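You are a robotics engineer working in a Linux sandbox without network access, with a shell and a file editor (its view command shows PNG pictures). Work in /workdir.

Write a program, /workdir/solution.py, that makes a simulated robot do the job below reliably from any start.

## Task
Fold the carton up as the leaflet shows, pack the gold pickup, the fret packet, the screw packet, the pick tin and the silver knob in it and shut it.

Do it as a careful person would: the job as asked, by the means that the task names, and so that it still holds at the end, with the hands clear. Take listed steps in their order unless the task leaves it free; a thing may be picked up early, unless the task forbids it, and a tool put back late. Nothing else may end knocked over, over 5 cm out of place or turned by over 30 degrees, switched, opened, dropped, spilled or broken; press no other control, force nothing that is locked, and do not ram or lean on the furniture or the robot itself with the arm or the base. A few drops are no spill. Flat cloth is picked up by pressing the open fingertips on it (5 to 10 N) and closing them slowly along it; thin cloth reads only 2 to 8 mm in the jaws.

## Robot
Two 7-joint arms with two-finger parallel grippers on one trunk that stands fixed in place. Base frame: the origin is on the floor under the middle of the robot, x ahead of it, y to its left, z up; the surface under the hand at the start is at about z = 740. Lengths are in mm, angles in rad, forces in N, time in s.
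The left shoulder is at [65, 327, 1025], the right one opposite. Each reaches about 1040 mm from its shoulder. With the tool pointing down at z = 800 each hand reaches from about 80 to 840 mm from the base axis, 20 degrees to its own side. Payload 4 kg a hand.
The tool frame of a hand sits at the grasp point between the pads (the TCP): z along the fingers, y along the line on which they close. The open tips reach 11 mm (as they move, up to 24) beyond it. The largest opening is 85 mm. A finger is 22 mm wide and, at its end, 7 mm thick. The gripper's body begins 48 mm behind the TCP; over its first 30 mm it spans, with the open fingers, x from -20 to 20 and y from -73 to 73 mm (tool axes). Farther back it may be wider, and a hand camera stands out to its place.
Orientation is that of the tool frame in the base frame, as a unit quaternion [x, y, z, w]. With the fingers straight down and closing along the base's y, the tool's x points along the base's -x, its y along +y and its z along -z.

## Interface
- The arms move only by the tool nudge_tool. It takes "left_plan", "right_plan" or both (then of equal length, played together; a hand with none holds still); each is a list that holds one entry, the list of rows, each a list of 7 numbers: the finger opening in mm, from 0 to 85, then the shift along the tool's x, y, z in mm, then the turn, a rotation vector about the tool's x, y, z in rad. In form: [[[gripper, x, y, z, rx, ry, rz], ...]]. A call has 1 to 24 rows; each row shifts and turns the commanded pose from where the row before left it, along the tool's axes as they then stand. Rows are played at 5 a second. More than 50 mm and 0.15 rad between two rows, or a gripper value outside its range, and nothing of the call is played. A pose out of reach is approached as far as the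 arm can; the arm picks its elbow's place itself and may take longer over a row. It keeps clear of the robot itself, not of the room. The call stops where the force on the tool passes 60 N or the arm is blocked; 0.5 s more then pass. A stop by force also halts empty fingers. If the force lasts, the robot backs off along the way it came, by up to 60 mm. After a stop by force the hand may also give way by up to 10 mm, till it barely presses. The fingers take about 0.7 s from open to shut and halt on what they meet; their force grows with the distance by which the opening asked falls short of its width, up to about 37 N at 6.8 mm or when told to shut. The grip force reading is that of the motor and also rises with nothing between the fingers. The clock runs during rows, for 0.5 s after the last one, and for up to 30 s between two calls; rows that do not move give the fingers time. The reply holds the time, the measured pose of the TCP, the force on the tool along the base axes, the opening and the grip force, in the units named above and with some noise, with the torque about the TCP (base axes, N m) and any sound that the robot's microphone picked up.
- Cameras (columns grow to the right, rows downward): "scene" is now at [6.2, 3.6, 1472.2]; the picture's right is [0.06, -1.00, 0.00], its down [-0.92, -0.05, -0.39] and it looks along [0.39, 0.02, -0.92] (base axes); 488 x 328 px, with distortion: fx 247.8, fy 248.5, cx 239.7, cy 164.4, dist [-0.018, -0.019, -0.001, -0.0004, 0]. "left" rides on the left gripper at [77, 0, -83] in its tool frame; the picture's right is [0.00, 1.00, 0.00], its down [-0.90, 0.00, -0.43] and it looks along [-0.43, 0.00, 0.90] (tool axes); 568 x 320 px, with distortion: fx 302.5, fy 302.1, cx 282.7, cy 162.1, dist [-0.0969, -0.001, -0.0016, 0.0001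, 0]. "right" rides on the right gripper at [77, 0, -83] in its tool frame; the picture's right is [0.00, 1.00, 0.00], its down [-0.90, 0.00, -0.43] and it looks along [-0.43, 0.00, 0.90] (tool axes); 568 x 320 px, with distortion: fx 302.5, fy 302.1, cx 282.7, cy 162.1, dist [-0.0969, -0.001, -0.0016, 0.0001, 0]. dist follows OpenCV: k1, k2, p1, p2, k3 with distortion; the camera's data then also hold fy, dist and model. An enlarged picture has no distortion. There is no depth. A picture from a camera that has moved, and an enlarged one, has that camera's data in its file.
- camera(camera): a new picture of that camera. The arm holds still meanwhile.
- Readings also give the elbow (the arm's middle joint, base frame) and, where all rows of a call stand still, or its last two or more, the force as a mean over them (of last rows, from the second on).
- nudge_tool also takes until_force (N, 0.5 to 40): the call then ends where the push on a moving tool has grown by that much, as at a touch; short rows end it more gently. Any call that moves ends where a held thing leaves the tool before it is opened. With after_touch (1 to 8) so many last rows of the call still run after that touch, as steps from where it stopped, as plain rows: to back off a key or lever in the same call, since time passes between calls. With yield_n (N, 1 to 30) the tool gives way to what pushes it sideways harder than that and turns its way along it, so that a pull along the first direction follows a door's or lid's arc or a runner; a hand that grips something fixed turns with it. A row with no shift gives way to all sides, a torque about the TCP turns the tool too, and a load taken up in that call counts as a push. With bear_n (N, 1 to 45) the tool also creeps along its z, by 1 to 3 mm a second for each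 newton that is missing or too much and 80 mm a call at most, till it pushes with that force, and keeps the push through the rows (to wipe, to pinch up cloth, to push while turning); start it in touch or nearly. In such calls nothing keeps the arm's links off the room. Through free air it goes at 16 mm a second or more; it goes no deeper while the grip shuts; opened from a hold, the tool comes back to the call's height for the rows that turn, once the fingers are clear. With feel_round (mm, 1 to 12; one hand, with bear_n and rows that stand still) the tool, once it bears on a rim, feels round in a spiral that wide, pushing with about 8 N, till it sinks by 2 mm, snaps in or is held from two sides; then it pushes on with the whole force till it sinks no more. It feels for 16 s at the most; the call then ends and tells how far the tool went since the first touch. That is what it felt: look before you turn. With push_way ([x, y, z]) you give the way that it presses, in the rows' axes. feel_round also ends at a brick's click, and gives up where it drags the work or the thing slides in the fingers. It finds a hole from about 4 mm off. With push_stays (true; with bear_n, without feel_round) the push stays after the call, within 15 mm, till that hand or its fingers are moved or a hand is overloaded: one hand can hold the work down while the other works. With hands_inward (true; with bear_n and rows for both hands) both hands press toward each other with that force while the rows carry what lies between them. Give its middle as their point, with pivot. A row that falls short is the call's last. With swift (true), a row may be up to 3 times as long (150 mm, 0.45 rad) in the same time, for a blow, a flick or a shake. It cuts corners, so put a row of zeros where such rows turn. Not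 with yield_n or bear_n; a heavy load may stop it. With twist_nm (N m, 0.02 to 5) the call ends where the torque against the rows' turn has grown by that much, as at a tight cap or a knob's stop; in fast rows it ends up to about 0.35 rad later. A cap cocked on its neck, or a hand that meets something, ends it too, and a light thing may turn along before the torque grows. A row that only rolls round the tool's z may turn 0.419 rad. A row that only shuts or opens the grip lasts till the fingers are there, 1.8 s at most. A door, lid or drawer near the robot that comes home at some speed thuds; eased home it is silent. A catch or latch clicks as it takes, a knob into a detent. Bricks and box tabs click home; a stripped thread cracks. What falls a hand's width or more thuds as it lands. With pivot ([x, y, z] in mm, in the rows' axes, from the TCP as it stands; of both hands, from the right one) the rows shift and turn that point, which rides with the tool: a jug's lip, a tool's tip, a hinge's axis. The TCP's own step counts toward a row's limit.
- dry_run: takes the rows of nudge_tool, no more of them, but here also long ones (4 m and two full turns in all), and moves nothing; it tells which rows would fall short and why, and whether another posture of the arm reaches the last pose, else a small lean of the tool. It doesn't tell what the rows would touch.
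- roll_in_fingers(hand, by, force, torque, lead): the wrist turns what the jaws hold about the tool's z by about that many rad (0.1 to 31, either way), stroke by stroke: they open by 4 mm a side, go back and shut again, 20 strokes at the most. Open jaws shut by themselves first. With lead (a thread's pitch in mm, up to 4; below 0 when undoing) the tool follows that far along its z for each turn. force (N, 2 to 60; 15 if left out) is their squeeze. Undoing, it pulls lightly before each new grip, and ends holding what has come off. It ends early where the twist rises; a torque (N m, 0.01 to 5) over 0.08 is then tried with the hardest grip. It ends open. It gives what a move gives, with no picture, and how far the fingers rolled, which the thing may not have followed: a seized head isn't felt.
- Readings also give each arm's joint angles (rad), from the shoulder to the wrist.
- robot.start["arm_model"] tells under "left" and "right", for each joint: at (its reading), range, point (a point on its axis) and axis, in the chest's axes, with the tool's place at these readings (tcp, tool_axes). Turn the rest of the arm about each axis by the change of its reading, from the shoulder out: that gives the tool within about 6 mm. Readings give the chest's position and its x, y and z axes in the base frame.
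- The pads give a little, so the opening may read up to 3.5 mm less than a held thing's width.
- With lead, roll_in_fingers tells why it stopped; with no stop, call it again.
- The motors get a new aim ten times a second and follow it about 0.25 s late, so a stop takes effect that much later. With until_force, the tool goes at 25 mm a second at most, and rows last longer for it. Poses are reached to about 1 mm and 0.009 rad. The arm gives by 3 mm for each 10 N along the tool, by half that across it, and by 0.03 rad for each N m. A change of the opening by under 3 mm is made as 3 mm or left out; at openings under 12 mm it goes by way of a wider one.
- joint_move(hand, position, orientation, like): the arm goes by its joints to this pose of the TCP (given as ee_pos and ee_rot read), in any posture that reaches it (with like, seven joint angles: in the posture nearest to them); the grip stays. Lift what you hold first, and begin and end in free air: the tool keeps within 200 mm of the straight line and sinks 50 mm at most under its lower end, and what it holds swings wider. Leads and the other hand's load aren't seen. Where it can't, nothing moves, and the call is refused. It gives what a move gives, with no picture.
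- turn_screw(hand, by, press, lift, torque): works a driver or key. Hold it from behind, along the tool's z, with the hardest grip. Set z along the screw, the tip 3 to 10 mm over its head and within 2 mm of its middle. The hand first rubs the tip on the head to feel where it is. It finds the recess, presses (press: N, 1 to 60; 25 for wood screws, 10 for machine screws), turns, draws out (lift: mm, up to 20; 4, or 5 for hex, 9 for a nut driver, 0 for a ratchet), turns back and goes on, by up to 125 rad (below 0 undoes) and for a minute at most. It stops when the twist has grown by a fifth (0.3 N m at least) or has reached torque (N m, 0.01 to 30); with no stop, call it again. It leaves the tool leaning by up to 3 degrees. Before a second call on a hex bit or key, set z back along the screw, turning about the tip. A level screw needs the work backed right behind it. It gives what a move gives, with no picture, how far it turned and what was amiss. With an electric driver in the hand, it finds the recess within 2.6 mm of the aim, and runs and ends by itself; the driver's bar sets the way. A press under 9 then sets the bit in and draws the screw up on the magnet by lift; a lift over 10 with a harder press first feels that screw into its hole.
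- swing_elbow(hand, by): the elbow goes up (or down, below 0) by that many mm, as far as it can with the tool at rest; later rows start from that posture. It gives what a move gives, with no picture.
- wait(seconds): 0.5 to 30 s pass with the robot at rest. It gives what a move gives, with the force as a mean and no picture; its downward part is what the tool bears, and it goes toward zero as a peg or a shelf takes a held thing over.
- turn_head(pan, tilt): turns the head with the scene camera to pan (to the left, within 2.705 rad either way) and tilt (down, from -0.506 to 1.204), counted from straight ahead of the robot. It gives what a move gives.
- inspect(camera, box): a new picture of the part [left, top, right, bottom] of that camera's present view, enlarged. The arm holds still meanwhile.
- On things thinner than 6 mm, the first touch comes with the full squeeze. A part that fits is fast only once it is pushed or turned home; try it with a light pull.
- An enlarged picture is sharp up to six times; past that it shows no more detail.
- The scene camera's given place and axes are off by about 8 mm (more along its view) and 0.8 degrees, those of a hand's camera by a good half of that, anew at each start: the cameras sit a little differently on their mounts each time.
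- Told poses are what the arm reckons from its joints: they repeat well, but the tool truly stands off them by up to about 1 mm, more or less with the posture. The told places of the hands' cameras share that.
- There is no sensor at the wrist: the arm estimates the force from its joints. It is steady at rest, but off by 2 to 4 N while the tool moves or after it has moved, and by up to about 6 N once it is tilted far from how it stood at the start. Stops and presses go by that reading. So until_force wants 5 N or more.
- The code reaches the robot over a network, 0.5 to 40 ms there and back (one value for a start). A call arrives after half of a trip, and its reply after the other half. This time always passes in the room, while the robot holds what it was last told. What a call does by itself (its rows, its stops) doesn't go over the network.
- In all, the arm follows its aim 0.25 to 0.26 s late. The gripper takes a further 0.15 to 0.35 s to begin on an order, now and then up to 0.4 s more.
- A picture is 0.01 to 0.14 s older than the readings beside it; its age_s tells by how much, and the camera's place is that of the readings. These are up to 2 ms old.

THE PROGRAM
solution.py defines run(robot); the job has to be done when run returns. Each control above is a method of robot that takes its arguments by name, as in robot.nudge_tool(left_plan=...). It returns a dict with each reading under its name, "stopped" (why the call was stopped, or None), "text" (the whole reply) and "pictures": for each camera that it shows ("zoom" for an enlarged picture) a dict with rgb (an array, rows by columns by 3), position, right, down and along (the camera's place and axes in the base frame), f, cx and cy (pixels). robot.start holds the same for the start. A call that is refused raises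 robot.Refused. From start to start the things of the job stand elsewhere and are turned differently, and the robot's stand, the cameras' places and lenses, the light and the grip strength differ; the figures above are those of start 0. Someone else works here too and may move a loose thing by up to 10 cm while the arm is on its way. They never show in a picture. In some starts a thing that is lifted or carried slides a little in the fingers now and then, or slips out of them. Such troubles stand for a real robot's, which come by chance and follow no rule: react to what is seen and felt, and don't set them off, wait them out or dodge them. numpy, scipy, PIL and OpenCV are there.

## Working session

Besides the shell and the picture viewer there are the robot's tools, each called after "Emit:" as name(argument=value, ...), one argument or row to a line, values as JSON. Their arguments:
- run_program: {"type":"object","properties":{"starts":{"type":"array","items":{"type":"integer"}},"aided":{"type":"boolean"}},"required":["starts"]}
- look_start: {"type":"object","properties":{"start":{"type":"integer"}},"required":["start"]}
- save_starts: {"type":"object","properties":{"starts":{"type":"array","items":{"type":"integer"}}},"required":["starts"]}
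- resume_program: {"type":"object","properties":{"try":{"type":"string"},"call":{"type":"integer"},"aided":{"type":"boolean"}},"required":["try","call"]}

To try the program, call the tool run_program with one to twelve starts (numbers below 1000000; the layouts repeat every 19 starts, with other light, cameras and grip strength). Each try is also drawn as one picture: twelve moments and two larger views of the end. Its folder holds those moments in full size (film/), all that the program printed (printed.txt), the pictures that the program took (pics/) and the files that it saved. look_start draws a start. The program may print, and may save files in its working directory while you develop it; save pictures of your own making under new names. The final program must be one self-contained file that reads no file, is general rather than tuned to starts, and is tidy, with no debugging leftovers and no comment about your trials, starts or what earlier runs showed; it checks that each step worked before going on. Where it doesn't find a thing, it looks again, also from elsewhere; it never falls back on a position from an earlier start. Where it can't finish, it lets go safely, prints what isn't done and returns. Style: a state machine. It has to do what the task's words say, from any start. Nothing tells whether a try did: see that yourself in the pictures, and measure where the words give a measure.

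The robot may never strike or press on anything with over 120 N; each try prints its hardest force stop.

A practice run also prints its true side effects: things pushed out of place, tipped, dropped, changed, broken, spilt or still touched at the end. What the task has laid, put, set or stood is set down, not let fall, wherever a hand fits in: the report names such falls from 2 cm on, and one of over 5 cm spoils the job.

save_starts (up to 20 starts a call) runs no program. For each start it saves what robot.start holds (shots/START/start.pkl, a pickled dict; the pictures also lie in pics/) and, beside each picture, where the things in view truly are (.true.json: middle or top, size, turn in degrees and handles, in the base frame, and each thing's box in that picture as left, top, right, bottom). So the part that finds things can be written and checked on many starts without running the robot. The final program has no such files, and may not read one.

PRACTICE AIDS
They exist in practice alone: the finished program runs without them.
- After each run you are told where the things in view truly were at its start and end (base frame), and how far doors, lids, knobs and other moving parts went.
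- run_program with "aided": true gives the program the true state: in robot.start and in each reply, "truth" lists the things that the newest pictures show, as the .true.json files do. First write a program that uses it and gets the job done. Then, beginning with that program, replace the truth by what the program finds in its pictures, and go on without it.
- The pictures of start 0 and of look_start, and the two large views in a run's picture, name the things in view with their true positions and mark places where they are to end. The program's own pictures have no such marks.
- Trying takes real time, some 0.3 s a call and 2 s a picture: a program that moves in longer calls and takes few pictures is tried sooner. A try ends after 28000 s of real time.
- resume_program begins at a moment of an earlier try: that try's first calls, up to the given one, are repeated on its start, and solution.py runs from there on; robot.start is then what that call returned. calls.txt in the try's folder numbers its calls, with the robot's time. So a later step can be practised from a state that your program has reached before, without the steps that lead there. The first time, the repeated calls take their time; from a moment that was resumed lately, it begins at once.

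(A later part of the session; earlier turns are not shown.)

```bash
cd /workdir; cat src/c_vision.py src/d_items.py
```

```text
# ---------------------------------------------------------------- pictures

class Camera:
    """What has been learnt about a camera: its true seat on the mount and how it renders the table."""

    def __init__(self, spread):
        self.mount, self.spread, self.green = np.zeros(6), np.repeat(spread, 3), None


class Picture:
    def __init__(self, data, camera):
        self.data, self.camera = data, camera
        self.axes = np.array([data["right"], data["down"], data["along"]], float)
        rgb = cv2.GaussianBlur(np.asarray(data["rgb"], np.float32), (0, 0), 0.7) + 4
        self.light = rgb.sum(2)
        red, green, blue = cv2.split(np.log(rgb))
        tone = np.dstack([green - red, green - blue])
        if camera.green is None:
            camera.green = self.commonest_green(tone)
        self.tone = tone - camera.green
        self.table = np.hypot(self.tone[..., 0] / 0.13, self.tone[..., 1] / 0.16) < 1
        self.card = np.hypot((self.tone[..., 0] + 0.41) / 0.17, (self.tone[..., 1] - 0.07) / 0.2) < 1

    @staticmethod
    def commonest_green(tone):
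        a, b = tone.reshape(-1, 2).T
        counts, across, down = np.histogram2d(a, b, 50, [[0.04, 0.54], [0.1, 0.6]])
        i, j = np.unravel_index(ndimage.gaussian_filter(counts, 2).argmax(), counts.shape)
        return np.array([across[i], down[j]], np.float32) + 0.005

    def seat(self, mount=None):
        mount = self.camera.mount if mount is None else mount
        return self.data["position"] + mount[:3] @ self.axes, turn(*mount[3:]) @ self.axes

    def project(self, points, mount=None):
        position, axes = self.seat(mount)
        d = (points - position) @ axes.T
        x, y = np.moveaxis(d[..., :2] / np.maximum(d[..., 2:], 1), -1, 0)
        k1, k2, p1, p2, k3 = self.data.get("dist", np.zeros(5))
        r = np.minimum(x * x + y * y, 2)
        x, y = x * k + 2 * p1 * x * y + p2 * (r + 2 * x * x), y * k + p1 * (r + 2 * y * y) + 2 * p2 * x * y
        return np.stack([self.data["cx"] + self.data["f"] * x,
                         self.data["cy"] + self.data.get("fy", self.data["f"]) * y], -1)

    def cast(self, points, height=0.0):
        """Where the rays through these points meet a level plane over the table."""
        position = self.seat()[0]
        return position + (points - position) * (TABLE + height - position[2]) / (points[..., 2:] - position[2])

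    def ground(self, pixel, height):
        """The point at this height over the table that a pixel shows."""
        position, axes = self.seat()
        aim = np.array(pixel, float)
        for _ in range(4):
            point = position + np.r_[(aim - [self.data["cx"], self.data["cy"]]) / self.data["f"], 1] @ axes * 100
            aim += pixel - self.project(point)
        return self.cast(point, height)

    def scale(self, point):
        """Pixels to the mm at a point."""
        position, axes = self.seat()
        return self.data["f"] / ((point - position) @ axes[2])

    @staticmethod
    def sample(image, pixels, outside=0.0):
        return cv2.remap(image.astype(np.float32), pixels.astype(np.float32), None, cv2.INTER_LINEAR,
                         borderValue=outside)

    def cover(self, solids):
        """The mask of convex solids given by their corners."""
        return hulls(self.table.shape, [self.project(s) for s in solids])


def hulls(shape, polygons):
    mask = np.zeros(shape, np.uint8)
    for corners in polygons:
        hull = cv2.convexHull(np.round(16 * np.clip(corners, -1e4, 1e4)).astype(np.int32))
        cv2.fillConvexPoly(mask, hull, 1, shift=4)
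    return mask


CELL = 4.0
GRID_X, GRID_Y = np.arange(100, 1100, CELL), np.arange(-640, 640, CELL)
GRID = np.stack(np.broadcast_arrays(GRID_X[:, None], GRID_Y, TABLE), -1)


def cells(points):
    """Column and row of points in the table's grid."""
    return (points[..., 1::-1] - [GRID_Y[0], GRID_X[0]]) / CELL


def search_carton(picture, angles, guess, yaws):
    """The place at which the carton's shape best matches the card seen against the table."""
    seen = picture.sample(picture.card * 1.0 - picture.table, picture.project(GRID))
    half, best = 90, (-np.inf, None)
    seen = np.pad(seen, half)
    for yaw in yaws:
        frame = Frame(*guess[:2], yaw)
        shape = hulls((2 * half + 1,) * 2,
                      [cells(picture.cast(frame.point(s))) - cells(frame.origin) + half for s in slabs(angles)])
        template = 2.0 * shape - cv2.dilate(shape, np.ones((11, 11), np.uint8))
        _, score, _, (j, i) = cv2.minMaxLoc(cv2.matchTemplate(seen, template.astype(np.float32), cv2.TM_CCORR))
        best = max(best, (score / abs(template).sum(), (GRID_X[i], GRID_Y[j], yaw)))
    return np.array(best[1], float), best[0]


def outline_marks(picture, frame, angles, names, span):
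    """Pairs points on the outline of these panels with the border of the table's colour nearby.

    Gives the points in the carton's frame, the pixels found, the outward normals and the number sought.
    """
    points, normals = [], []
    for name in names:
        flat, ways = rim(PANELS[name].outline, 5)
        low, high, ahead = (fold(angles, name, prism(p, z)) for p, z in ((flat, 0), (flat, CARD), (flat + ways, 0)))
        a, b, c = (picture.project(frame.point(p)) for p in (low, high, ahead))
        across = (c - a)[:, ::-1] * [1, -1] / np.linalg.norm(c - a + 1e-9, axis=1, keepdims=True)
        for n in (across, -across):
            points.append(np.where(((b - a) * n).sum(1, keepdims=True) > 0, high, low))
            normals.append(n)
    points, normals = np.vstack(points), np.vstack(normals)
    pixels, scale = picture.project(frame.point(points)), picture.scale(frame.origin)
    cover = picture.cover([frame.point(s) for s in slabs(angles)])
    beyond = pixels[:, None] + normals[:, None] * np.array([[2.0], [2 + 3 * scale], [2 + 6 * scale]])
    outer = picture.sample(cover, beyond, 1).max(1) < 0.5
    points, normals, pixels = points[outer], normals[outer], pixels[outer]
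    if not len(points):
        return points, pixels, normals, 0

    steps = np.arange(-round(span * scale) - 4, round(span * scale) + 4.1, 0.5)
    line = pixels[:, None] + steps[:, None] * normals[:, None]
    greenness = np.clip(picture.sample(picture.tone[..., 0], line), -0.5, 0.1)
    rise = ndimage.gaussian_filter1d(greenness, 2, order=1)
    table, card = picture.sample(picture.table, line), picture.sample(picture.card, line)
    rise *= (np.roll(table, -6, 1) > 0.5) & (np.roll(np.maximum(card, greenness < -0.25), 6, 1) > 0.5)
    rise[:, :7] = rise[:, -7:] = 0
    found = rise.max(1) > 0.02
    peak = np.clip(rise - 0.6 * rise.max(1, keepdims=True), 0, None)
    peak *= abs(np.arange(len(steps)) - rise.argmax(1)[:, None]) < 5
    offset = peak[found] @ steps / peak[found].sum(1)
    return points[found], pixels[found] + offset[:, None] * normals[found], normals[found], len(found)


def fit_outline(pictures, place, angles, names=tuple(PANELS), free_place=True, free_mount=False, spans=(12, 5, 3)):
    """Fits the carton's place, the camera's seat or both to the outline in pictures of one camera.

    Gives the place and the share of the outline that was met within 2 mm.
    """
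    camera = pictures[0].camera
    values = np.r_[place, camera.mount, 0.0]
    free = np.r_[[free_place] * 3, [free_mount] * 6, True]

    def misses(v):
        frame = Frame(*v[:3])
        return np.concatenate([((p.project(frame.point(points), v[3:9]) - pixels) * normals).sum(1)
                               / p.scale(frame.origin) + v[9] for p, (points, pixels, normals, _) in zip(pictures, marks)])

    def residuals(x):
        values[free] = x
        miss = misses(values)
        return np.r_[miss / (1 + (miss / (span / 4)) ** 2) ** 0.25 / 2, values[3:9] / camera.spread, values[9],
                     (values[:3] - place) / 100]

    for span in spans:
        marks = [outline_marks(p, Frame(*values[:3]), angles, names, span) for p in pictures]
        values[free] = optimize.least_squares(residuals, values[free], method="trf", x_scale="jac", max_nfev=15).x
        camera.mount = values[3:9].copy()
    return values[:3], (abs(misses(values)) < 2).sum() / max(20, sum(m[3] for m in marks))


def paint(picture, frame, angles, names, canvas):
    """Draws panels into a picture of labels and one of nearness. Panels that lie in one plane share a label."""
    labels, nearest = canvas
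    for name in names:
        root = name
        while root != "base" and abs(angles.get(root, 0)) < 8:
            root = PANELS[root].parent
        corners = frame.point(fold(angles, name, prism(PANELS[name].outline, 0, CARD)))
        pixels, nearness = picture.project(corners), picture.scale(corners)
        low, high = (np.clip(p, 0, labels.shape[::-1]).astype(int) for p in (pixels.min(0), pixels.max(0) + 2))
        window = np.s_[low[1]:high[1], low[0]:high[0]]
        if (high <= low).any():
            continue
        rows, columns = np.ogrid[window]
        whole = np.arange(len(corners))
        for part, label in zip([whole, *np.split(whole, 2)], np.array([100, 1, 1]) + list(PANELS).index(root)):
            a, b, c = np.linalg.lstsq(np.c_[pixels[part], np.ones(len(part))], nearness[part], rcond=None)[0]
            near = np.clip(a * columns + b * rows + c, nearness.min(), nearness.max())
            shown = (hulls(near.shape, [pixels[part] - low]) > 0) & (near > nearest[window])
            labels[window][shown], nearest[window][shown] = label, near[shown]
    return canvas


def best_shape(picture, frame, angles, shapes):
    """Of these settings of some creases, the one whose edges and outline best match the picture."""
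    moving = []
    for name, panel in PANELS.items():
        if name in shapes[0] or panel.parent in moving:
            moving.append(name)
    blank = np.zeros(picture.light.shape, np.uint8), np.zeros(picture.light.shape)
    still = paint(picture, frame, angles, [name for name in PANELS if name not in moving], blank)
    shading, hue = (ndimage.gaussian_gradient_magnitude(i, 0.7) for i in (np.log(picture.light), picture.tone[..., 0]))
    edges = np.minimum(np.maximum(shading * ~picture.table, hue) / 0.07, 1) - 0.3
    card = 0.2 * (picture.card * 1.0 - picture.table)

    def score(shape):
        labels = paint(picture, frame, {**angles, **shape}, moving, [layer.copy() for layer in still])[0]
        lines = cv2.morphologyEx(labels, cv2.MORPH_GRADIENT, np.ones((2, 2), np.uint8))
        return edges[lines > 0].sum() + card[labels > 0].sum()

    return max(shapes, key=score)


class Eyes:
    def __init__(self, arms):
        self.arms, self.whole = arms, None
        self.cameras = {"scene": Camera([6.0, 0.7]), "left": Camera([4.0, 0.4]), "right": Camera([4.0, 0.4])}

    def shoot(self, name):
        return Picture(self.arms.call("camera", camera=name)["pictures"][name], self.cameras[name])

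    def turn_head(self, pan, tilt):
        self.arms.call("turn_head", pan=pan, tilt=tilt)
        self.whole = self.shoot("scene")

    def view(self, points, tiles=1):
        """An enlarged scene picture round these points, put together from tiles by tiles parts."""
        limit = np.array(self.whole.table.shape[::-1])
        pixels = np.clip(self.whole.project(points), 0, limit)
        size = limit * np.clip(np.ptp(pixels, axis=0) / limit, 0.2, 1).max()
        corner = np.clip((pixels.min(0) + pixels.max(0) - size) / 2, 0, limit - size)
        parts = []
        for index in np.ndindex(tiles, tiles):
            box = np.r_[corner + size * index / tiles - 3, corner + size * np.add(index, 1) / tiles + 3]
            box = np.clip(box, 0, np.r_[limit, limit]).astype(int).tolist()
            parts.append(self.arms.call("inspect", camera="scene", box=box)["pictures"]["zoom"])
        return Picture(self.stitch(parts), self.cameras["scene"])

    @staticmethod
    def stitch(parts):
        f = parts[0]["f"]
        starts = np.array([[-p["cx"], -p["cy"]] for p in parts]) * [[f / p["f"]] for p in parts]
        ends = starts + [np.array(p["rgb"].shape[1::-1]) * f / p["f"] for p in parts]
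        low = starts.min(0)
        canvas = np.zeros((*(ends.max(0) - low).astype(int)[::-1], 3), np.uint8)
        for part, start in zip(parts, starts):
            cv2.warpAffine(np.asarray(part["rgb"], np.uint8), np.c_[np.eye(2) * f / part["f"], start - low],
                           canvas.shape[1::-1], canvas, borderMode=cv2.BORDER_TRANSPARENT)
        return {**parts[0], "rgb": canvas, "cx": -low[0], "cy": -low[1]}


# ---------------------------------------------------------------- the things to pack

class Kind(NamedTuple):
    size: tuple
    round: bool
    colour: str
    slot: tuple


KINDS = {"fret packet": Kind((30, 70, 18), False, "teal", (-3.5, 12)),
         "gold pickup": Kind((37, 69, 23), False, "yellow", (-58, 16)),
         "pick tin": Kind((44, 44, 17), True, "red", (55, 28)),
         "screw packet": Kind((36, 50, 20), False, "yellow", (55, -24)),
         "silver knob": Kind((19, 19, 20), True, "silver", (-52, -34))}

# Least and greatest log(green / red) and log(green / blue), counted from those of the table.
COLOURS = {"teal": ((0.05, -1.0), (2.0, -0.12)), "yellow": ((-0.68, 0.36), (-0.2, 2.0)),
           "red": ((-3.0, -0.4), (-0.6, 0.2)), "silver": ((-0.36, -0.35), (-0.12, 0.02))}


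class Item(NamedTuple):
    """A thing as it lies: place is x, y and the direction of its width."""
    name: str
    place: np.ndarray
    size: tuple
    match: float = 0.0

    @property
    def round(self):
        return KINDS[self.name].round and abs(self.size[0] - self.size[1]) < 3

    def outline(self, margin=0.0):
        a, b = self.size[0] / 2 + margin, self.size[1] / 2 + margin
        around = np.arange(0, 360, 30)
        return a * np.c_[cos(around), sin(around)] if self.round else band(a, -b, a, b)

    def solid(self, margin=0.0):
        return Frame(*self.place).point(prism(self.outline(margin), 0, self.size[2]))

    def showing(self, margin=0.0):
        """The part that stands out in pictures: the knob's side mirrors whatever it stands on."""
        if KINDS[self.name].colour == "silver":
            return Frame(*self.place).point(prism(self.outline(margin), 14.5, 17))
        return self.solid(margin)


def climb(score, start, steps):
    """Maximises a function by trying steps along each axis and halving them."""
    best, value, steps = np.array(start, float), score(start), np.array(steps, float)
    while steps[0] > 0.4:
        trials = [best + s * move for move in np.diag(steps) if move.any() for s in (1, -1)]
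        values = [score(trial) for trial in trials]
        if max(values) > value:
            best, value = trials[np.argmax(values)], max(values)
        else:
            steps /= 2
    return best


def fit_item(picture, item, own, plain):
    """Lays a thing's shape over the pixels that may belong to it and rates the match."""
    middle = Frame(*item.place).point([0, 0, 10])
    half = int((20 + item.size[1] * 0.8) * picture.scale(middle))
    corner = np.round(picture.project(middle)).astype(int) - half
    window = np.dstack(np.meshgrid(*(c + np.arange(2 * half) for c in corner)))
    own, body = picture.sample(own, window), picture.sample(own | plain, window)
    clutter = np.maximum(body, 0.5 * picture.sample(~picture.table & ~picture.card, window, 2))

    def mask(place, margin=0.0):
        return hulls(own.shape, [picture.project(item._replace(place=place).showing(margin)) - corner]) > 0

    def score(place):
        inside = mask(place)
        return (body[inside] + 0.2 * own[inside]).sum() / max(inside.sum(), 1) + 0.3 * body[inside].sum() / (body.sum() + 1)

    starts = [item.place] if item.round else [item.place + [0, 0, a] for a in range(0, 180, 15)]
    place = climb(score, max(starts, key=score), (4, 4, 0 if item.round else 8))
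    inside, ring = mask(place), mask(place, 8) & ~mask(place, 3)
    if not mask(place, -3).any() or not ring.any():
        return item
    match = 2 * body[inside].mean() - 1 - clutter[ring].mean() - 2 * max(0.0, 0.25 - own[inside].mean())
    if KINDS[item.name].colour == "silver":
        # Unlike the other small parts, the dome has a highlight, no hole and no dark skirt. In the box it mirrors card.
        light, card = picture.sample(picture.light, window, 1), picture.sample(picture.card, window)
        light /= np.median((light / (1 + 0.4 * card))[ring])
        dim, middling, peak = np.percentile(light[mask(place, -3)], [10, 50, 100])
        match += 0.1 + 2 * (card * (1 - body))[inside].mean() * card[ring].mean() ** 0.5
        match -= 2 * max(0.0, 1 - dim) + 0.7 * max(0.0, 2 - peak) + 2 * max(0.0, 1.35 - peak / middling)
        match -= 3 * (light[mask(place, 3)] < 0.55).mean()
    return item._replace(place=place, match=float(match))


def find_items(picture, carton_cover, allowed, expected, least):
    """The best match for each thing whose place is allowed, with no patch given to two of them.

    A thing that is expected at a place is known there by its shape, even where glare washes out its colour.
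    """
    near_carton = cv2.dilate(carton_cover, np.ones((5, 5), np.uint8)) > 0
    foreground = ~picture.table & ~(picture.card & near_carton)
    masks = {colour: foreground & (cv2.inRange(picture.tone, *bounds) > 0) for colour, bounds in COLOURS.items()}
    masks["silver"] &= picture.light > 0.9 * cv2.blur(picture.light, (61, 61))
    plain = foreground & ~masks["teal"] & ~masks["yellow"] & ~masks["red"]
    fits = [fit_item(picture, item._replace(match=0.0), masks[KINDS[item.name].colour], plain) for item in expected]
    fits = [fit._replace(match=fit.match + np.clip(0.6 - fit.match, 0, 0.25)) for fit in fits]
    for name, kind in KINDS.items():
        own, (w, l, h) = masks[kind.colour], kind.size
        patches = cv2.morphologyEx(own.astype(np.uint8), cv2.MORPH_OPEN, np.ones((3, 3), np.uint8))
        _, _, stats, middles = cv2.connectedComponentsWithStats(patches)
        for area, middle in zip(stats[1:, cv2.CC_STAT_AREA], middles[1:]):
            point = picture.ground(middle, h * 0.7)
            if not allowed(point) or not 0.1 < area / picture.scale(point) ** 2 / (w * l) < 5:
                continue
            fit = fit_item(picture, Item(name, np.r_[point[:2], 0], kind.size), own, plain)
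            fits.append(fit)
            if 0.1 < fit.match < 0.7 and kind.colour != "silver":
                tipped = fit_item(picture, fit._replace(size=(h, l, w)), own, plain)
                fits.append(tipped._replace(match=tipped.match - 0.15))
    found = {}
    for fit in sorted(fits, key=lambda f: -f.match):
        taken = any(np.linalg.norm(fit.place[:2] - other.place[:2]) < 22 for other in found.values())
        if fit.match > least and fit.name not in found and not taken and allowed(fit.place):
            found[fit.name] = fit
    return found
```

```bash
cd /workdir; cat src/e_moves.py src/f_plan.py
```

```text
# ---------------------------------------------------------------- the hands' ways round the carton

class Edge(NamedTuple):
    """How a flat panel is taken up by its edge, and where the other hand pins the card meanwhile."""
    hand: str
    hinge: tuple
    width: float
    roll: float
    leans: tuple
    pin: tuple
    pin_lean: tuple


EDGES = {"inner wall": Edge("right", (20, -119.5), FRONT_EDGE - 119.5, -90, (20, 20), (-3, 45), (-3, 30)),
         "flap": Edge("left", (-30, FLAP_Y), FLAP, 90, (14, 14), (30, 150), (18, -20)),
         **{h + " side": Edge(h, (s * SIDE_X, 15), SIDE_HEIGHT, 0, (18, 30), (s * 4, -18), (-s * 25, -6))
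            for h, s in SIGN.items()},
         **{h + " wing": Edge(h, (s * WING_X, 195), WING, 0, (18, 30), (-s * 5, 165), (-s * 25, -6))
            for h, s in SIGN.items()}}


def pad_at(frame, name, distance, z, lean=6.5, gap=36):
    """The outer finger's pad at this distance beyond a panel's crease."""
    edge, out = EDGES[name], np.array(PANELS[name].outward)
    return frame.pose([*(edge.hinge + distance * out), z], lean * out, edge.roll, gap, out)


def load_way(frame, name, press):
    """The pad comes down beside the cut edge and presses against it."""
    w = EDGES[name].width
    return [pad_at(frame, name, w + d, z)
            for d, z in ((6, 30), (6, 5), (6, -1.5), (6, -1.5), (1, -1.5), (-2, -1.5), (-press, -1.5), (-press, -1.5))]


def flick_way(frame, name, press):
    """The pad swings the edge up by friction, far enough to leave the crease bent."""
    w = EDGES[name].width
    r = w - press
    return ([pad_at(frame, name, r * cos(a), (r + 4) * sin(a)) for a in (17, 36, 56)]
            + [pad_at(frame, name, r * cos(56), w + 12, 10)])


def under_way(frame, name):
    """The pad goes round the raised edge and in under it."""
    w, lean = EDGES[name].width, EDGES[name].leans[0]
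    return [pad_at(frame, name, d, z, lean) for d, z in ((w + 11, w + 12), (w + 11, 4), (w - 10, 4))]


def arc_way(frame, name, angles):
    """The pad follows the panel's outer face through these crease angles."""
    r = EDGES[name].width - 10
    return [pad_at(frame, name, r * cos(a) + MID * sin(a), MID + r * sin(a) - MID * cos(a),
                   np.interp(a, [40, 100], EDGES[name].leans)) for a in angles]


def ear_way(frame, sx, sy, angles):
    """Shut fingers swing an ear of a standing side inward."""
    way = []
    for a in angles:
        along, normal = np.array([-sx * sin(a), sy * cos(a)]), np.array([sx * cos(a), sy * sin(a)])
        tip = [sx * SIDE_X, sy * EAR_Y] + 44 * along + normal * (MID + abs(normal) @ [12, TIP_HALF_WIDTH])
        way.append(frame.pose([*tip, 12], (0, sy * np.interp(a, [0, 90], [0, 10]))))
    return way


def face_point(angles, name, y):
    """A point on the middle line of a panel's outer face, and that face's normal."""
    point, beyond = fold(angles, name, np.array([[0, y, 0], [0, y, -1.0]]))
    return point, beyond - point


def inner_wall_point(wall, top, r):
    return face_point({"front wall": wall, "wall top": top, "inner wall": top}, "inner wall", -LID_Y - WALL_TOP - r)


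def front_way(frame):
    """The front finger's pad stands the front wall up by the inner wall."""
    return [frame.pose(inner_wall_point(wall, top, 32)[0] + [20, 0, 0], (0, -lean), -90, 40, (0, -1))
            for wall, top, lean in ((10, 5, 20), (20, 10, 20), (30, 14, 20), (42, 19, 20), (54, 23, 22), (66, 28, 26),
                                    (78, 33, 30), (88, 38, 30), (88, 45, 30))]


def roll_way(frame, half_rolled):
    """The back finger rolls the inner wall over while the front finger keeps the front wall upright."""
    def by_back(y, z, lean, gap):
        return frame.pose([40, y, z], (0, -lean), -90, gap, (0, 1))

    def by_front(wall, off=0.0):
        point, normal = face_point({"front wall": wall}, "front wall", -BASE_Y - 24)
        return frame.pose(point + off * normal + [40, 0, 0], (0, -32), -90, 62, (0, -1))

    way = []
    for wall, top, lean, r in ((46, 18, 25, 34), (58, 23, 25, 35), (70, 28, 25, 36), (80, 32, 25, 36), (90, 37, 25, 36),
                               (90, 45, 22, 36), (90, 52, 18, 35), (90, 60, 12, 32), (90, 68, 6, 28)):
        point, normal = inner_wall_point(wall, top, r)
        _, y, z = point + normal * TIP_THICKNESS * max(0, -normal @ [0, cos(lean), sin(lean)])
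        way += [by_back(y, z, lean, min(50, (y + 71) / cos(lean)) if top > 35 else 50)] * 2
    if half_rolled:
        way = [by_front(45, 14).shifted(frame.vector(0, -22, 90)), by_front(45, 14).shifted(frame.vector(0, -22, 35)),
               by_front(45, 14)] + [by_front(wall) for wall in (45, 60, 75, 88)] + way[12:]
    else:
        way = [by_back(-145, 115, 15, 50), by_back(-145, 64, 20, 50)] + way
    return way + [by_back(-48.5, z, 0, 22) for z in (20, 20, 9, 9)]


def over_front(frame, x, z, gap, rock=0.0):
    """The jaws astride the doubled front wall."""
    return frame.pose([x, -BASE_Y + WALL_TOP / 2, z], (rock, 0), -90, gap)


def on_front(frame, z):
    """Shut fingers on the wall top's left end, leaning away from the other hand."""
    return frame.poke(np.array([-75, -BASE_Y + WALL_TOP / 2, z]), [0, 0, 1], (-35, 0))


def with_back_wall(frame, pose, angle):
    """A pose over the flat lid, carried along as the back wall rises."""
    hinge, R = frame.point([0, BASE_Y, MID]), frame.R @ turn(angle, 0, 0) @ frame.R.T
    return Pose(hinge + R @ (pose.p - hinge), R @ pose.R, pose.gap)


def behind_lid(frame, x, angles, lean, roll):
    """Shut fingers behind the lid's far end as lid and back wall swing up as one."""
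    way = []
    for a in angles:
        y, z = [BASE_Y, MID] + 174 * np.array([cos(a), sin(a)]) - 20 * np.array([sin(lean), cos(lean)])
        way.append(frame.poke(np.array([x, y, max(z, 3)]), [0, cos(lean), -sin(lean)], (0, lean), roll))
    return way


def on_lid(frame, x, back, lid, lean, roll):
    """Shut fingers on the lid's outer face."""
    point, normal = face_point({"back wall": back, "lid": lid}, "lid", LID_Y + 106)
    return frame.poke(point + [x, 0, 0], normal, (0, lean), roll)


def on_flap(frame, lid, flap, off=0.0, shift=0.0):
    """The rear edge of the shut fingertips on the flap's outer face."""
    point, normal = face_point({"back wall": 90, "lid": lid, "flap": flap}, "flap", FLAP_Y + 27)
    return rear_edge(frame, *(point + off * normal + [0, shift, 0])[1:])


def rear_edge(frame, y, z):
    return frame.pose([0, y - TIP_HALF_WIDTH * cos(10), z - TIP_HALF_WIDTH * sin(10)], (0, -10))


def astride_lid(frame, lid, back=0.0):
    """One fingertip backs the back wall while the other holds the lid down."""
    rear = np.array([0, BASE_Y + MID + back, 35.0])
    point, normal = face_point({"back wall": 90, "lid": lid}, "lid", LID_Y)
    lean = 90 - lid + np.degrees(np.arcsin((point - rear) @ normal / 70))
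    return frame.pose(rear, (0, lean), 90, 70, (0, 1))


# ---------------------------------------------------------------- planning

def distance_to(mask):
    return ndimage.distance_transform_edt(mask == 0) * CELL if mask.any() else np.full(mask.shape, 1e3)


def footprint(solids):
    return hulls(GRID.shape[:2], [cells(s) for s in solids])


def lookup(field, points):
    column, row = np.moveaxis(np.round(cells(points)).astype(int), -1, 0)
    return field[np.clip(row, 0, field.shape[0] - 1), np.clip(column, 0, field.shape[1] - 1)]


def placed(places, points):
    """Flat points of the carton at each of many places."""
    c, s = cos(places[..., 2:]), sin(places[..., 2:])
    x, y = np.transpose(points)
    return np.stack([places[..., :1] + c * x - s * y, places[..., 1:2] + s * x + c * y], -1)


class TableMap:
    """Distances to the table's edge, to the things that must stay put and to the things to pack."""

    def __init__(self, picture, frame, angles, items):
        self.frame, self.items = frame, items
        self.solids = [frame.point(s) for s in slabs(angles)]
        pixels = picture.project(GRID)
        table = picture.sample(picture.table, pixels) > 0.5
        known = picture.sample(picture.cover(self.solids + [item.solid() for item in items.values()]), pixels) > 0
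        top = hulls(table.shape, [np.argwhere(self.large(ndimage.binary_opening(table), 150))[:, ::-1]])
        self.edge = distance_to(1 - top) - distance_to(top)
        fixed = ndimage.binary_opening((self.edge > 10) & ~table & (distance_to(known) > 9), np.ones((2, 2)))
        self.low, self.tall = distance_to(fixed), distance_to(self.large(fixed, 900))
        self.to_item = {name: distance_to(footprint([item.solid()])) for name, item in items.items()}
        walls = np.vstack([frame.point(fold(angles, name, prism(spread_over(panel.outline, 5), MID)))
                           for name, panel in PANELS.items()])
        self.walls = spatial.KDTree(np.vstack([walls[walls[:, 2] > TABLE + 6], [0, 0, 0]]))

    @staticmethod
    def large(mask, least):
        labels = ndimage.label(mask)[0]
        return mask & (np.bincount(labels.ravel()) >= least)[labels]

    def room(self, pose, apart_from):
        """The least gap between a hand and anything but the named thing."""
        half, tip = pose.gap / 2, tip_reach(pose.gap)
        between = [(0, y, tip - 7, 7) for y in np.linspace(-half, half, 9)]
        fingers = [(x, s * (half + y), tip + z, r) for s in (1, -1) for x, y, z, r in FINGER_BALLS]
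        balls = np.array(between + fingers + HAND_BALLS)
        middles, radii = balls[:, :3] @ pose.R.T + pose.p, balls[:, 3]
        height = middles[:, 2] - radii - TABLE
        near = np.min([lookup(field, middles) for name, field in self.to_item.items() if name != apart_from]
                      + [lookup(self.low, middles)], 0)
        gaps = np.minimum(np.maximum(near - radii, height - 26), lookup(self.tall, middles) - radii)
        return min(gaps.min(), (self.walls.query(middles)[0] - radii).min(), height[-len(HAND_BALLS):].min())


# The hand as balls: x, y, z and radius in the tool's axes, those of a finger counted from its pad's end.
FINGER_BALLS = [(-5, 5, -7, 7), (5, 5, -7, 7), (0, 6, -25, 11), (0, 16, -50, 17)]
HAND_BALLS = [(0, 55, -62, 20), (0, -55, -62, 20), (0, 0, -90, 42), (0, 0, -140, 48), (0, 0, -200, 48),
              (0, 0, -260, 48), (80, 0, -100, 24), (55, 30, -153, 28), (55, -30, -153, 28), (-45, 0, -104, 22)]


class Site(NamedTuple):
    """What a stage of the work asks of the carton's place. Points are in the carton's frame."""
    ideal: tuple
    least: tuple
    most: tuple
    clear: list
    headroom: list
    carried: list
    extremes: list


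def strip(a, b):
    return list(np.linspace(a, b, int(np.linalg.norm(np.subtract(b, a)) / 15) + 2))


HOME = Frame(0, 0, 0)
BLANK_SITE = Site((465, 165, -90), (440, 20, -106), (530, 270, -76),
                  clear=strip((-180, -110), (-180, 110)) + strip((180, -110), (180, 110)) + strip((0, -195), (40, -195)),
                  headroom=strip((-200, 190), (200, 190)),
                  carried=[(5, -180), (35, -180), (-162, 0), (-162, 30), (162, 0), (162, 30), (-95, -90), (95, -90),
                           (-110, 230), (110, 230)],
                  extremes=[("right", ear_way(HOME, 1, 1, [140])[0]), ("left", ear_way(HOME, -1, -1, [90])[0]),
                            ("left", HOME.pose([-3, 45, 0], (-3, 30))), ("right", under_way(HOME, "inner wall")[1])])
BOX_SITE = Site((395, 180, -90), (360, 40, -102), (430, 270, -78),
                clear=strip((-160, 100), (-160, 220)) + strip((160, 100), (160, 220)) + strip((-60, 305), (0, 305)),
                headroom=strip((-90, 340), (70, 340)) + strip((-240, 230), (240, 230)),
                carried=[(-100, -68), (100, -68), (-148, 182), (-148, 208), (148, 182), (148, 208), (-30, 297)],
                extremes=[("left", behind_lid(HOME, -30, [14], 22, 0)[0]), ("right", HOME.pose([-58, 16, 30])),
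                          ("right", flick_way(HOME, "right wing", 10)[2]), ("left", HOME.pose([-96, 130, 110], (4, -37))),
                          ("right", HOME.pose([0, -85, 15], (12, -12)))])


class Route:
    """The best place for a stage of the work and a clear way there for the carton."""

    def __init__(self, table, site, goal=None):
        self.table, self.site, start = table, site, table.frame.place
        shape = footprint(table.solids)
        border = max(cv2.findContours(shape, cv2.RETR_EXTERNAL, cv2.CHAIN_APPROX_NONE)[0], key=len)[::4, 0]
        self.border = table.frame.local(GRID[border[:, 1], border[:, 0]])[:, :2]
        self.to_items = np.min([*table.to_item.values(), np.full(shape.shape, 1e3)], 0)
        steps = np.array([10.0, 10.0, 4.0])
        origin = start if goal is None else goal
        ranges = [o + d * np.arange(np.floor((min(a, s) - o) / d) - 3, np.ceil((max(b, s) - o) / d) + 4)
                  for a, b, s, o, d in zip(site.least, site.most, start, origin, steps)]
        nodes = np.stack(np.meshgrid(*ranges, indexing="ij"), -1)
        index = np.arange(nodes[..., 0].size).reshape(nodes.shape[:3])
        nodes = nodes.reshape(-1, 3)
        a = np.concatenate([np.delete(index, -1, k).ravel() for k in range(3)])
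        b = np.concatenate([np.delete(index, 0, k).ravel() for k in range(3)])
        toll = 1 + self.risk(nodes)
        graph = sparse.csr_matrix(((toll[a] + toll[b]) / 2, (a, b)), shape=(len(nodes),) * 2)
        first = np.linalg.norm((nodes - start) / steps, axis=1).argmin()
        cost, before = sparse.csgraph.dijkstra(graph, False, first, return_predecessors=True)
        if goal is None:
            ends = np.flatnonzero(((nodes >= site.least) & (nodes <= site.most)).all(1))
            way = [ends[np.argmin(0.05 * cost[ends] + self.unfitness(nodes[ends]))]]
        else:
            way = [np.linalg.norm(nodes - goal, axis=1).argmin()]
        while way[-1] != first:
            way.append(before[way[-1]])
        self.way, self.goal = nodes[way[::-1]], nodes[way[0]]

    def risk(self, places):
        border = placed(places, self.border)
        fixed, loose, edge = (lookup(f, border).min(-1) for f in (self.table.low, self.to_items, self.table.edge))
        return np.maximum(0, 22 - fixed) ** 2 + 0.5 * np.maximum(0, 18 - loose) + 0.3 * np.maximum(0, -40 - edge)

    def unfitness(self, places):
        table, site = self.table, self.site
        clear = placed(places, np.vstack([self.border, site.clear]))
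        lacks = [18 - lookup(table.low, clear), 12 - lookup(table.tall, placed(places, site.headroom)),
                 12 - lookup(table.edge, placed(places, site.carried))]
        for hand, pose in site.extremes:
            wrist = pose.drawn(WRIST).p
            over = placed(places, [wrist[:2]])
            stretch = np.hypot(np.linalg.norm(over - SHOULDER[hand][:2], axis=-1), wrist[2] - SHOULDER[hand][2])
            lacks += [stretch - MOST_STRETCH, LEAST_STRETCH - stretch, TRUNK - np.linalg.norm(over, axis=-1),
                      UPPER_ARM - np.linalg.norm(over - SHOULDER[OTHER[hand]][:2], axis=-1)]
        crowding = sum(np.clip(20 - lookup(field, clear).min(-1), 0, 10) for field in table.to_item.values())
        return ((((places - site.ideal) / [20, 45, 6]) ** 2).sum(-1) + 0.4 * crowding
                + sum(0.15 * np.maximum(0, lack.max(-1)) ** 2 for lack in lacks))

    def leg(self, longest):
        """The farthest place on the way that a straight move of this length reaches as safely."""
        start, risks = self.table.frame.place, self.risk(self.way)
        for i in range(len(self.way) - 1, 0, -1):
            if self.risk(np.linspace(start, self.way[i], 15)).max() <= risks[:i + 1].max() + 2:
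                break
        else:
            i = min(1, len(self.way) - 1)
        move = self.way[i] - start
        return start + move * min(1, longest / max(travel(move), 1))

    def swept(self):
        """The cells that the carton and the hands will need."""
        last = np.vstack([self.border, self.site.clear])
        return footprint([*placed(self.way, self.border), placed(self.goal, last)])

    def in_the_way(self):
        """The things that the carton would come nearer to than is safe."""
        last = placed(self.goal, np.vstack([self.border, self.site.clear]))
        inside = footprint([self.table.frame.point(prism(self.border, 0))])
        names = []
        for name, field in self.table.to_item.items():
            gaps = lookup(field, placed(self.way, self.border)).min(-1)
            on_card = lookup(inside, self.table.items[name].place) and gaps[0] > 14
            if on_card or lookup(field, last).min() < 10 or gaps.min() < min(6, gaps[0] - 3):
                names.append(name)
        return names


def travel(move):
    """The length of a move of the carton, its turn included."""
    return float(np.hypot(*move[:2]) + 1.6 * abs(move[2]))


def drag_points(table, goal):
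    """Where on the blank the left and the right finger best draw it to a place.

    A finger grips card only a little better than the table does, and the table holds a panel by its corners.
    """
    places = np.array([table.frame.place, goal])
    points = np.clip([panel.outline.mean(0) for panel in PANELS.values()], [-120, -140], [120, 260])
    at = placed(places, points)
    drive = np.linalg.norm(at[1] - at[0], axis=1)
    drag = np.array([np.linalg.norm(np.subtract(*placed(places, panel.outline)), axis=1).mean() for panel in PANELS.values()])
    lack = {}
    for hand in HANDS:
        stretch = np.linalg.norm(at - SHOULDER[hand][:2], axis=-1)
        lack[hand] = np.clip([stretch - 640, LEAST_STRETCH + 20 - stretch, 290 - at[..., 0], 25 - lookup(table.edge, at),
                              110 - lookup(table.tall, at), 0.2 * (stretch - 450)], 0, None).max(1).sum(0)
    apart = at[:, :, None] - at[:, None]
    crowding = np.clip([130 - apart[..., 1], 200 - np.linalg.norm(apart, axis=-1)], 0, None).max(1).sum(0)
    cost = (drag[:, None] + drag) / (drive[:, None] + drive + 1e-6) + (lack["left"][:, None] + lack["right"] + 3 * crowding) / 300
    return dict(zip(HANDS, points[list(np.unravel_index(cost.argmin(), cost.shape))]))


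class Grasp(NamedTuple):
    """A way to take a thing: the direction in which the jaws close, the lean and the openings."""
    item: Item
    yaw: float
    lean: tuple
    width: float
    gap: float

    @property
    def upright(self):
        return self.lean == (0, 0) and self.width == self.item.size[0]

    def pose(self, place=None, yaw=None, floor=0.0):
        frame = Frame(*(self.item.place if place is None else place)[:2], self.yaw if yaw is None else yaw)
        z = floor + 4.5 + TIP_HALF_WIDTH * abs(sin(self.lean[1])) + (self.width / 2 + 5) * abs(sin(self.lean[0]))
        return frame.pose([0, z * np.tan(np.radians(self.lean[1])) - 10 * sin(self.lean[1]), z], self.lean,
                          gap=self.width).opened(self.gap)


def in_reach(pose):
    return LEAST_STRETCH < pose.stretch("right") < MOST_STRETCH and np.hypot(*pose.drawn(WRIST).p[:2]) > TRUNK


def best_grasp(table, item):
    """The cost and the grasp by which the right hand takes a thing most safely."""
    if item.round:
        ways = [(yaw, item.size[0]) for yaw in range(-90, -290, -15)]
    else:
        ways = [(wrap(item.place[2] + 90 * k, -290), item.size[k % 2]) for k in range(4)]
    options = []
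    for yaw, width in ways:
        for lean in ((side, pitch) for side in (0, -8, 8) for pitch in range(-50, 51, 5)):
            effort = (abs(lean[1]) + 3 * abs(lean[0]) + 30 * (lean != (0, 0)) + 45 * (width != item.size[0])
                      + abs(yaw + 110) / 60)
            options += [(effort + 10 * (spare < 20), Grasp(item, yaw, lean, width, min(85, width + spare)))
                        for spare in (26, 12) if yaw <= -80]
    best = (np.inf, None)
    for effort, grasp in sorted(options, key=lambda option: option[0]):
        if effort >= best[0]:
            break
        pose = grasp.pose()
        if in_reach(pose) and in_reach(pose.raised(80)):
            room = min(table.room(pose.raised(dz), item.name) for dz in (0, 40, 80))
            best = min(best, (effort + max(0, 8 - room) ** 2 + 300 * (room < -4), grasp), key=lambda option: option[0])
    return best


def free_spot(table, grasp, needed):
    """The nearest place with room round it, off the needed cells, from which a thing is easy to take."""
    others = [field for name, field in table.to_item.items() if name != grasp.item.name]
    room = np.min([table.low, table.tall - 60, table.edge + 15, distance_to(needed), *others], 0)
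    room -= grasp.item.size[1] / 2
    upright = np.linalg.norm(GRID[..., :2] - SHOULDER["right"][:2], axis=-1)
    cost = (np.linalg.norm(GRID[..., :2] - grasp.item.place[:2], axis=-1) + 0.5 * np.maximum(0, 45 - room) ** 2
            + 20 * np.maximum(0, abs(upright - 490) - 170))[::3, ::3]
    for point in GRID[::3, ::3].reshape(-1, 3)[np.argsort(cost, None)[:400]]:
        pose = grasp.pose(point)
        if in_reach(pose) and in_reach(pose.raised(80)) and lookup(room, point) > 10 \
                and table.room(pose, grasp.item.name) > 5:
            return point
    raise Hitch(f"there is no free place for the {grasp.item.name}")
```

```bash
cd /workdir; sed -n 1,330p src/g_job.py
```

```text
# ---------------------------------------------------------------- the job

SIDES = [h + " side" for h in HANDS]
FRONT_EARS = [h + " front ear" for h in HANDS]
BACK_EARS = [h + " back ear" for h in HANDS]
WINGS = [h + " wing" for h in HANDS]
FRONT = ["front wall", "wall top", "inner wall"]
LOCKED = {**dict.fromkeys(SIDES, 89.0), **dict.fromkeys(FRONT_EARS, 90.0), **dict(zip(FRONT, (90.0, 80.0, 100.0)))}

# The ways in which a panel, with those that hang on it, may stand when nothing holds it.
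SHAPES = {name: [{name: a} for a in (0, 15, 30, 38, 46, 54, *range(62, 113, 2))] for name in PANELS}
SHAPES["front wall"] = [dict(zip(FRONT, shape)) for shape in (
    (0, 0, 0), (0, 20, 0), (90, 80, 100), *((a, *b) for a in range(12, 67, 3) for b in ((27, 6), (52, 45), (33, 70))))]
SHAPES["back wall"] = ([{"back wall": a, "lid": b, "flap": 48} for a in range(0, 64, 4) for b in range(0, 61, 10)]
                       + [{"back wall": a, "lid": b, "flap": 88} for a in (82, 86, 89) for b in range(68, 99, 2)])

TABLE_CORNERS = np.array([[x, y, TABLE] for x in (190, 1000) for y in (-540, 540)])


class GiveUp(Exception):
    """The job can't be finished."""


class Job:
    """The state machine. A state looks, does one thing that is still due and names the next state."""

    def __init__(self, robot):
        self.arms = Arms(robot)
        self.eyes = Eyes(self.arms)
        self.frame, self.goal, self.table = None, None, None
        self.angles, self.springy, self.packed, self.glimpsed = {}, set(), {}, {}
        self.tries, self.clamping, self.holding = {}, None, None

    def run(self, state):
        try:
            while state:
                try:
                    state = state()
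                except (Hitch, self.arms.robot.Refused) as hitch:
                    print(f"{state.__name__}: {hitch}")
                    self.attempt("recovering in " + state.__name__, 8)
                    self.withdraw()
        except GiveUp as reason:
            names = [s.__name__ for s in self.stages()]
            print(f"Gave up: {reason}. Not done: {', '.join(names[names.index(state.__name__):])}.")
        self.withdraw()

    def stages(self):
        return [self.survey, self.place_blank, self.fold_sides, self.fold_ears, self.raise_front,
                self.lock_front, self.place_box, self.crease_lid, self.raise_lid, self.pack,
                self.check_packing, self.shut]

    def attempt(self, what, limit):
        """Counts the tries at something, from 0."""
        self.tries[what] = self.tries.get(what, -1) + 1
        if self.tries[what] >= limit:
            raise GiveUp(f"{what} failed {limit} times")
        return self.tries[what]

    # -- getting out of the way and looking

    def withdraw(self):
        """Puts back what is held, lets go and lifts both hands clear."""
        for _ in range(4):
            try:
                grasp, self.holding = self.holding, None
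                if grasp and self.holds(grasp):
                    self.set_down(grasp, [self.arms.aim["right"].above(100)], grasp.pose(floor=0.3))
                if self.clamping:
                    pose = self.arms.aim[self.clamping]
                    self.arms.move(self.clamping, [pose.opened(min(85, self.arms.gap(self.clamping) + 14))] * 4)
                    self.clamping = None
                self.arms.go({h: [pose.drawn(40), pose.drawn(40).above(200)] for h, pose in self.arms.aim.items()
                              if pose.p[2] < TABLE + 200} or {"left": [self.arms.aim["left"]]})
                return
            except (Hitch, self.arms.robot.Refused):
                continue

    @staticmethod
    def far_pose(hand):
        return Frame(300, -450 * SIGN[hand]).pose([0, 0, 300], roll=-30 * SIGN[hand])

    def near_pose(self, hand):
        x, y, _ = self.frame.place
        return Frame(min(x, 450), y + 230 if hand == "left" else min(y - 260, -70)).pose([0, 0, 190])

    def park(self, far=False):
        """Takes the hands out of the scene camera's view of the carton, or of the whole table."""
        ways = {}
        for hand, pose in self.arms.aim.items():
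            goal = self.far_pose(hand) if far else self.near_pose(hand)
            if np.linalg.norm(pose.p - goal.p) > 20:
                clear = pose.above(215 if self.angles.get("back wall") else 125)
                ways[hand] = [clear, clear.shifted([0, -SIGN[hand] * 70, 20]), goal]
        if ways:
            self.arms.fly(ways)
        for hand in filter(self.arms.twisted, HANDS):
            self.arms.fly({hand: [self.far_pose(hand)]})
            self.arms.jump(hand, self.far_pose(hand))

    def steady_panels(self):
        """The panels that lie flat or are locked, so that their outline tells the carton's place."""
        steady = []
        for name, panel in PANELS.items():
            if name not in self.springy and (not panel.parent or panel.parent in steady):
                steady.append(name)
        return steady

    def solids(self):
        return [self.frame.point(s) for s in slabs(self.angles)]

    def carton_view(self):
        corners = np.vstack(self.solids())
        return self.eyes.view(np.vstack([corners + [d, d, 0] for d in (-30, 30)]))

    def locate(self):
        """Finds the carton, near its last place or else anywhere, and gives the picture."""
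        for retry in range(4):
            if retry or self.frame is None:
                self.park(far=True)
                self.eyes.turn_head((0.0, 0.0, 0.15, -0.15)[retry], 0.98)
                guess = self.frame.place if self.frame else np.array([450.0, 150.0, -90.0])
                swing = 40 if self.angles else 180
                place = search_carton(self.eyes.whole, self.angles, guess, guess[2] + np.arange(-swing, swing, 5.0))[0]
                self.frame = Frame(*place)
            picture = self.carton_view()
            place, share = fit_outline([picture], self.frame.place, self.angles, self.steady_panels())
            if share > 0.5:
                self.frame = Frame(*place)
                return picture
        raise GiveUp("the carton can't be found")

    def look(self, *names):
        """Finds the carton again and measures these creases."""
        self.park()
        picture = self.locate()
        for name in names:
            if name in self.springy:
                self.angles.update(best_shape(picture, self.frame, self.angles, SHAPES[name]))

    def calibrate(self):
        """The blank serves as a target: first for the right hand's camera, then for the scene camera."""
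        lower = 15 * (self.attempt("calibrating the cameras", 8) % 3)
        before, pictures = self.frame.place, []
        for x, y, roll in ((0, -70, 0), (-50, 30, -90), (40, 110, -180)):
            over = Frame(*np.clip(self.frame.point([x, y, 0])[:2], [380, -200], [700, 210]))
            self.arms.fly({"right": [over.pose([0, 0, 230 - lower], roll=roll, gap=85).reined("right")] * 2})
            pictures.append(self.eyes.shoot("right"))
        self.park(far=True)
        scene = self.locate()
        if travel(self.frame.place - before) > 3:
            return False
        place, _ = fit_outline(pictures, before, {}, spans=(40, 25, 12))
        place, share = fit_outline(pictures, place, {}, free_mount=True, spans=(12, 5, 3, 3))
        scene.camera.mount[:3] += scene.axes[:, :2] @ (place - before)[:2]
        _, scene_share = fit_outline([scene], place, {}, free_place=False, free_mount=True, spans=(20, 10, 5, 3))
        if share < 0.3 or scene_share < 0.5:
            for camera in self.eyes.cameras.values():
                camera.mount = np.zeros(6)
            return False
        self.frame = Frame(*place)
        return True

    def in_box(self, point):
        x, y, _ = self.frame.local([*point[:2], TABLE])
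        return self.angles.get("front wall") == LOCKED["front wall"] and abs(x) < SIDE_X and abs(y) < BASE_Y

    def sight(self, picture, allowed, expected=(), least=0.55):
        return find_items(picture, picture.cover(self.solids()), allowed, expected, least)

    def map_table(self):
        """Finds the carton, the things to pack that are still on the table and whatever else is there."""
        self.park(far=True)
        self.locate()
        picture = self.eyes.view(TABLE_CORNERS, 2)
        self.table = TableMap(picture, self.frame, self.angles, {})
        items = {**self.glimpsed, **self.sight(picture, self.on_table)}
        self.table = TableMap(picture, self.frame, self.angles, {n: items[n] for n in items if n not in self.packed})

    def on_table(self, point):
        return lookup(self.table.edge, point) > -10 and not self.in_box(point)

    def scan_table(self, names):
        """Looks for things from elsewhere, with the hand's camera."""
        for x, y, roll in ((330, -330, -20), (330, -60, 0), (470, -150, -90), (450, 60, -45)):
            if not all(name in self.glimpsed for name in names):
                self.arms.move("right", [Frame(x, y).pose([0, 0, 330], roll=roll, gap=85)] * 2)
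                seen = self.sight(self.eyes.shoot("right"), self.on_table)
                self.glimpsed.update({name: seen[name] for name in names if name in seen})

    # -- handling the card

    def pin(self, hand, point, lean, depth, first):
        """One hand presses the card to the table while the other comes to hover over its first pose."""
        def wide(h, pose):
            inward = max(0.0, 120 - SIGN[h] * self.frame.local(pose.p)[0])
            return pose.above(125).shifted(self.frame.vector(SIGN[h] * inward, 0, 0))

        down = [self.frame.poke(np.array([*point, CARD + z]), [0, 0, 1], lean) for z in (75, 12, *np.linspace(5, -depth, 5), -depth)]
        self.arms.go({hand: [wide(hand, down[0])] + down, OTHER[hand]: [wide(OTHER[hand], first), first.above(100)]})
        self.arms.trim(OTHER[hand])
        if self.arms.lag(hand)[2] > depth + 8:
            raise Hitch("the pinning finger stands on something")

    def take_up(self, name, press):
        """Pins the card and brings a finger under a panel, flicking its edge up first if it lies flat."""
        edge, frame = EDGES[name], self.frame
        holder, load, under = OTHER[edge.hand], load_way(frame, name, press), under_way(frame, name)
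        flat = self.angles.get(name, 0) < 25
        self.pin(holder, edge.pin, edge.pin_lean, 16, load[0] if flat else under[0])
        self.springy.add(name)
        if flat:
            pinned = self.arms.aim[holder]
            braced = pinned.shifted(frame.vector(*PANELS[name].outward, 0) * 6)
            self.arms.go({edge.hand: load, holder: [pinned] * 5 + [braced]})
            self.arms.move(edge.hand, flick_way(frame, name, press))
            self.arms.go({edge.hand: under, holder: [pinned]})
        else:
            self.arms.move(edge.hand, under)

    def crease(self, name, end, seconds):
        """Folds a panel well past where it is to stay, since card springs back."""
        retry = self.attempt("creasing the " + name, 6)
        hand = EDGES[name].hand
        self.take_up(name, (10, 12, 8)[retry % 3])
        self.arms.move(hand, arc_way(self.frame, name, [*np.linspace(20, end, int(end / 15)), end, end]))
        if seconds:
            self.arms.wait(seconds)
        back = arc_way(self.frame, name, np.linspace(end, 0.5 * end - 5, 5)[1:])
        away = back[-1].shifted(self.frame.vector(*PANELS[name].outward, 0) * 14)
        self.arms.move(hand, back + [away, away.raised(60)])
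        self.angles[name] = 0.55 * end

    def crease_ear(self, name, end, seconds):
        self.attempt("folding the " + name, 5)
        hand = name.split()[0]
        sx, sy = SIGN[hand], PANELS[name].outward[1]
        first = self.angles.get(name, 0) - 45
        way = ear_way(self.frame, sx, sy, [first, *np.linspace(first + 20, end, int((end - first) / 18)), end])
        self.pin(OTHER[hand], (-sx * 15, -sy * 22), (-sx * 18, -sy * 10), 9, way[0])
        self.springy.add(name)
        self.arms.move(hand, way)
        if seconds:
            self.arms.wait(seconds)
        back = ear_way(self.frame, sx, sy, [end - 20, 110, 90, 70, 58])
        self.arms.move(hand, back + [back[-1].raised(70)])
        self.angles[name] = 0.53 * end

    def drag_blank(self, goal):
        """Two fingers draw the blank over the table. The arms give, so they go a little farther."""
        start, points = self.frame.place, drag_points(self.table, goal)
        move = (goal - start) * (1.05 + 3 / max(5, travel(goal - start)))

        def finger(hand, u, z):
            x, y = placed(start + u * move, [points[hand]])[0]
            return Frame(x, y, -90 + (u - 0.5) * move[2]).pose([0, 0, z], (SIGN[hand] * 8, 0))

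        slide = np.linspace(0, 1, int(travel(move) / 5) + 3)
        self.arms.fly({h: [finger(h, 0, z) for z in (110, 55, 55)] for h in HANDS})
        self.arms.go({h: [finger(h, 0, z) for z in (14, 7, 2, -1)] + [finger(h, u, -1) for u in slide]
                      + [finger(h, 1, -1), finger(h, 1, 60)] for h in HANDS})
        self.frame = Frame(*goal)

    def pull_box(self, goal):
        """The right hand slides the box over the table by its front wall."""
        self.arms.fly({"right": [over_front(self.frame, 0, z, 40) for z in (130, 75, 75)]})
        self.clamping = "right"
        self.arms.move("right", [over_front(self.frame, 0, 25, gap) for gap in (40, 40, 5, 5, 5, 5)])
        if not 5.5 < self.arms.gap("right") < 16:
            raise Hitch("the jaws missed the front wall")
        self.frame = Frame(*goal)
        self.arms.move("right", [over_front(self.frame, 0, 25, 5)] * 2, step=12)
        self.arms.move("right", [over_front(self.frame, 0, z, 40) for z in (25, 25, 25, 25, 100)])
        self.clamping = None

    def bring(self, site, mover, longest):
        """Does one step toward having the carton at a fit place, and tells whether it is there."""
        self.attempt("placing the carton", 30)
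        self.map_table()
        route = Route(self.table, site, self.goal)
        self.goal = route.goal
        blocking = [self.table.items[name] for name in route.in_the_way()]
        if blocking:
            self.set_aside(self.approach(blocking), route.swept())
            return False
        miss = self.goal - self.frame.place
        if np.hypot(*miss[:2]) < 7 and abs(miss[2]) < 2.5:
            self.goal = None
            del self.tries["placing the carton"]
            return True
        mover(route.leg(longest))
        return False

    # -- handling the things to pack

    def choose(self, items):
        cost, grasp = min((best_grasp(self.table, item) for item in items), key=lambda option: option[0])
        if cost > 300:
            raise Hitch("no way to grasp the " + " or the ".join(item.name for item in items))
        return grasp

    def approach(self, items):
        """Brings the hand over the thing that is easiest to take and corrects the grasp by a close look."""
        grasp = self.choose(items)
        item, hover = grasp.item, grasp.pose().raised(80).opened(85)
        self.attempt("taking the " + item.name, 10)
        self.glimpsed.pop(item.name, None)
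        self.arms.fly({"right": [hover.above(260).reined("right"), hover, hover]})
        seen = self.sight(self.eyes.shoot("right"), lambda p: np.linalg.norm(p[:2] - item.place[:2]) < 30, [item])
        if item.name not in seen:
            raise Hitch(f"the {item.name} is no longer where it was seen")
        seen = seen[item.name]
        swing = 0 if seen.round else wrap(seen.place[2] - item.place[2], -90, 180)
        if abs(swing) > 15 or seen.size != item.size or np.linalg.norm(seen.place[:2] - item.place[:2]) > 10:
            return self.choose([seen])
        return grasp._replace(item=seen, yaw=grasp.yaw + swing)

    def pick(self, grasp):
        arms, pose = self.arms, grasp.pose()
        arms.fly({"right": [pose.raised(80), pose.raised(45), pose.raised(32)]})
        if arms.move("right", [pose, pose], step=10, until_force=9) and arms.measured("right").p[2] > pose.p[2] + 5:
            raise Hitch(f"a finger met something beside the {grasp.item.name}")
        self.clamping = "right"
        arms.move("right", [pose.opened(grasp.width - 9)] * 5)
        self.check_hold(grasp)
        self.holding = grasp
        arms.move("right", [arms.aim["right"].raised(dz) for dz in (15, 60)], carrying=True)

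    def holds(self, grasp):
```

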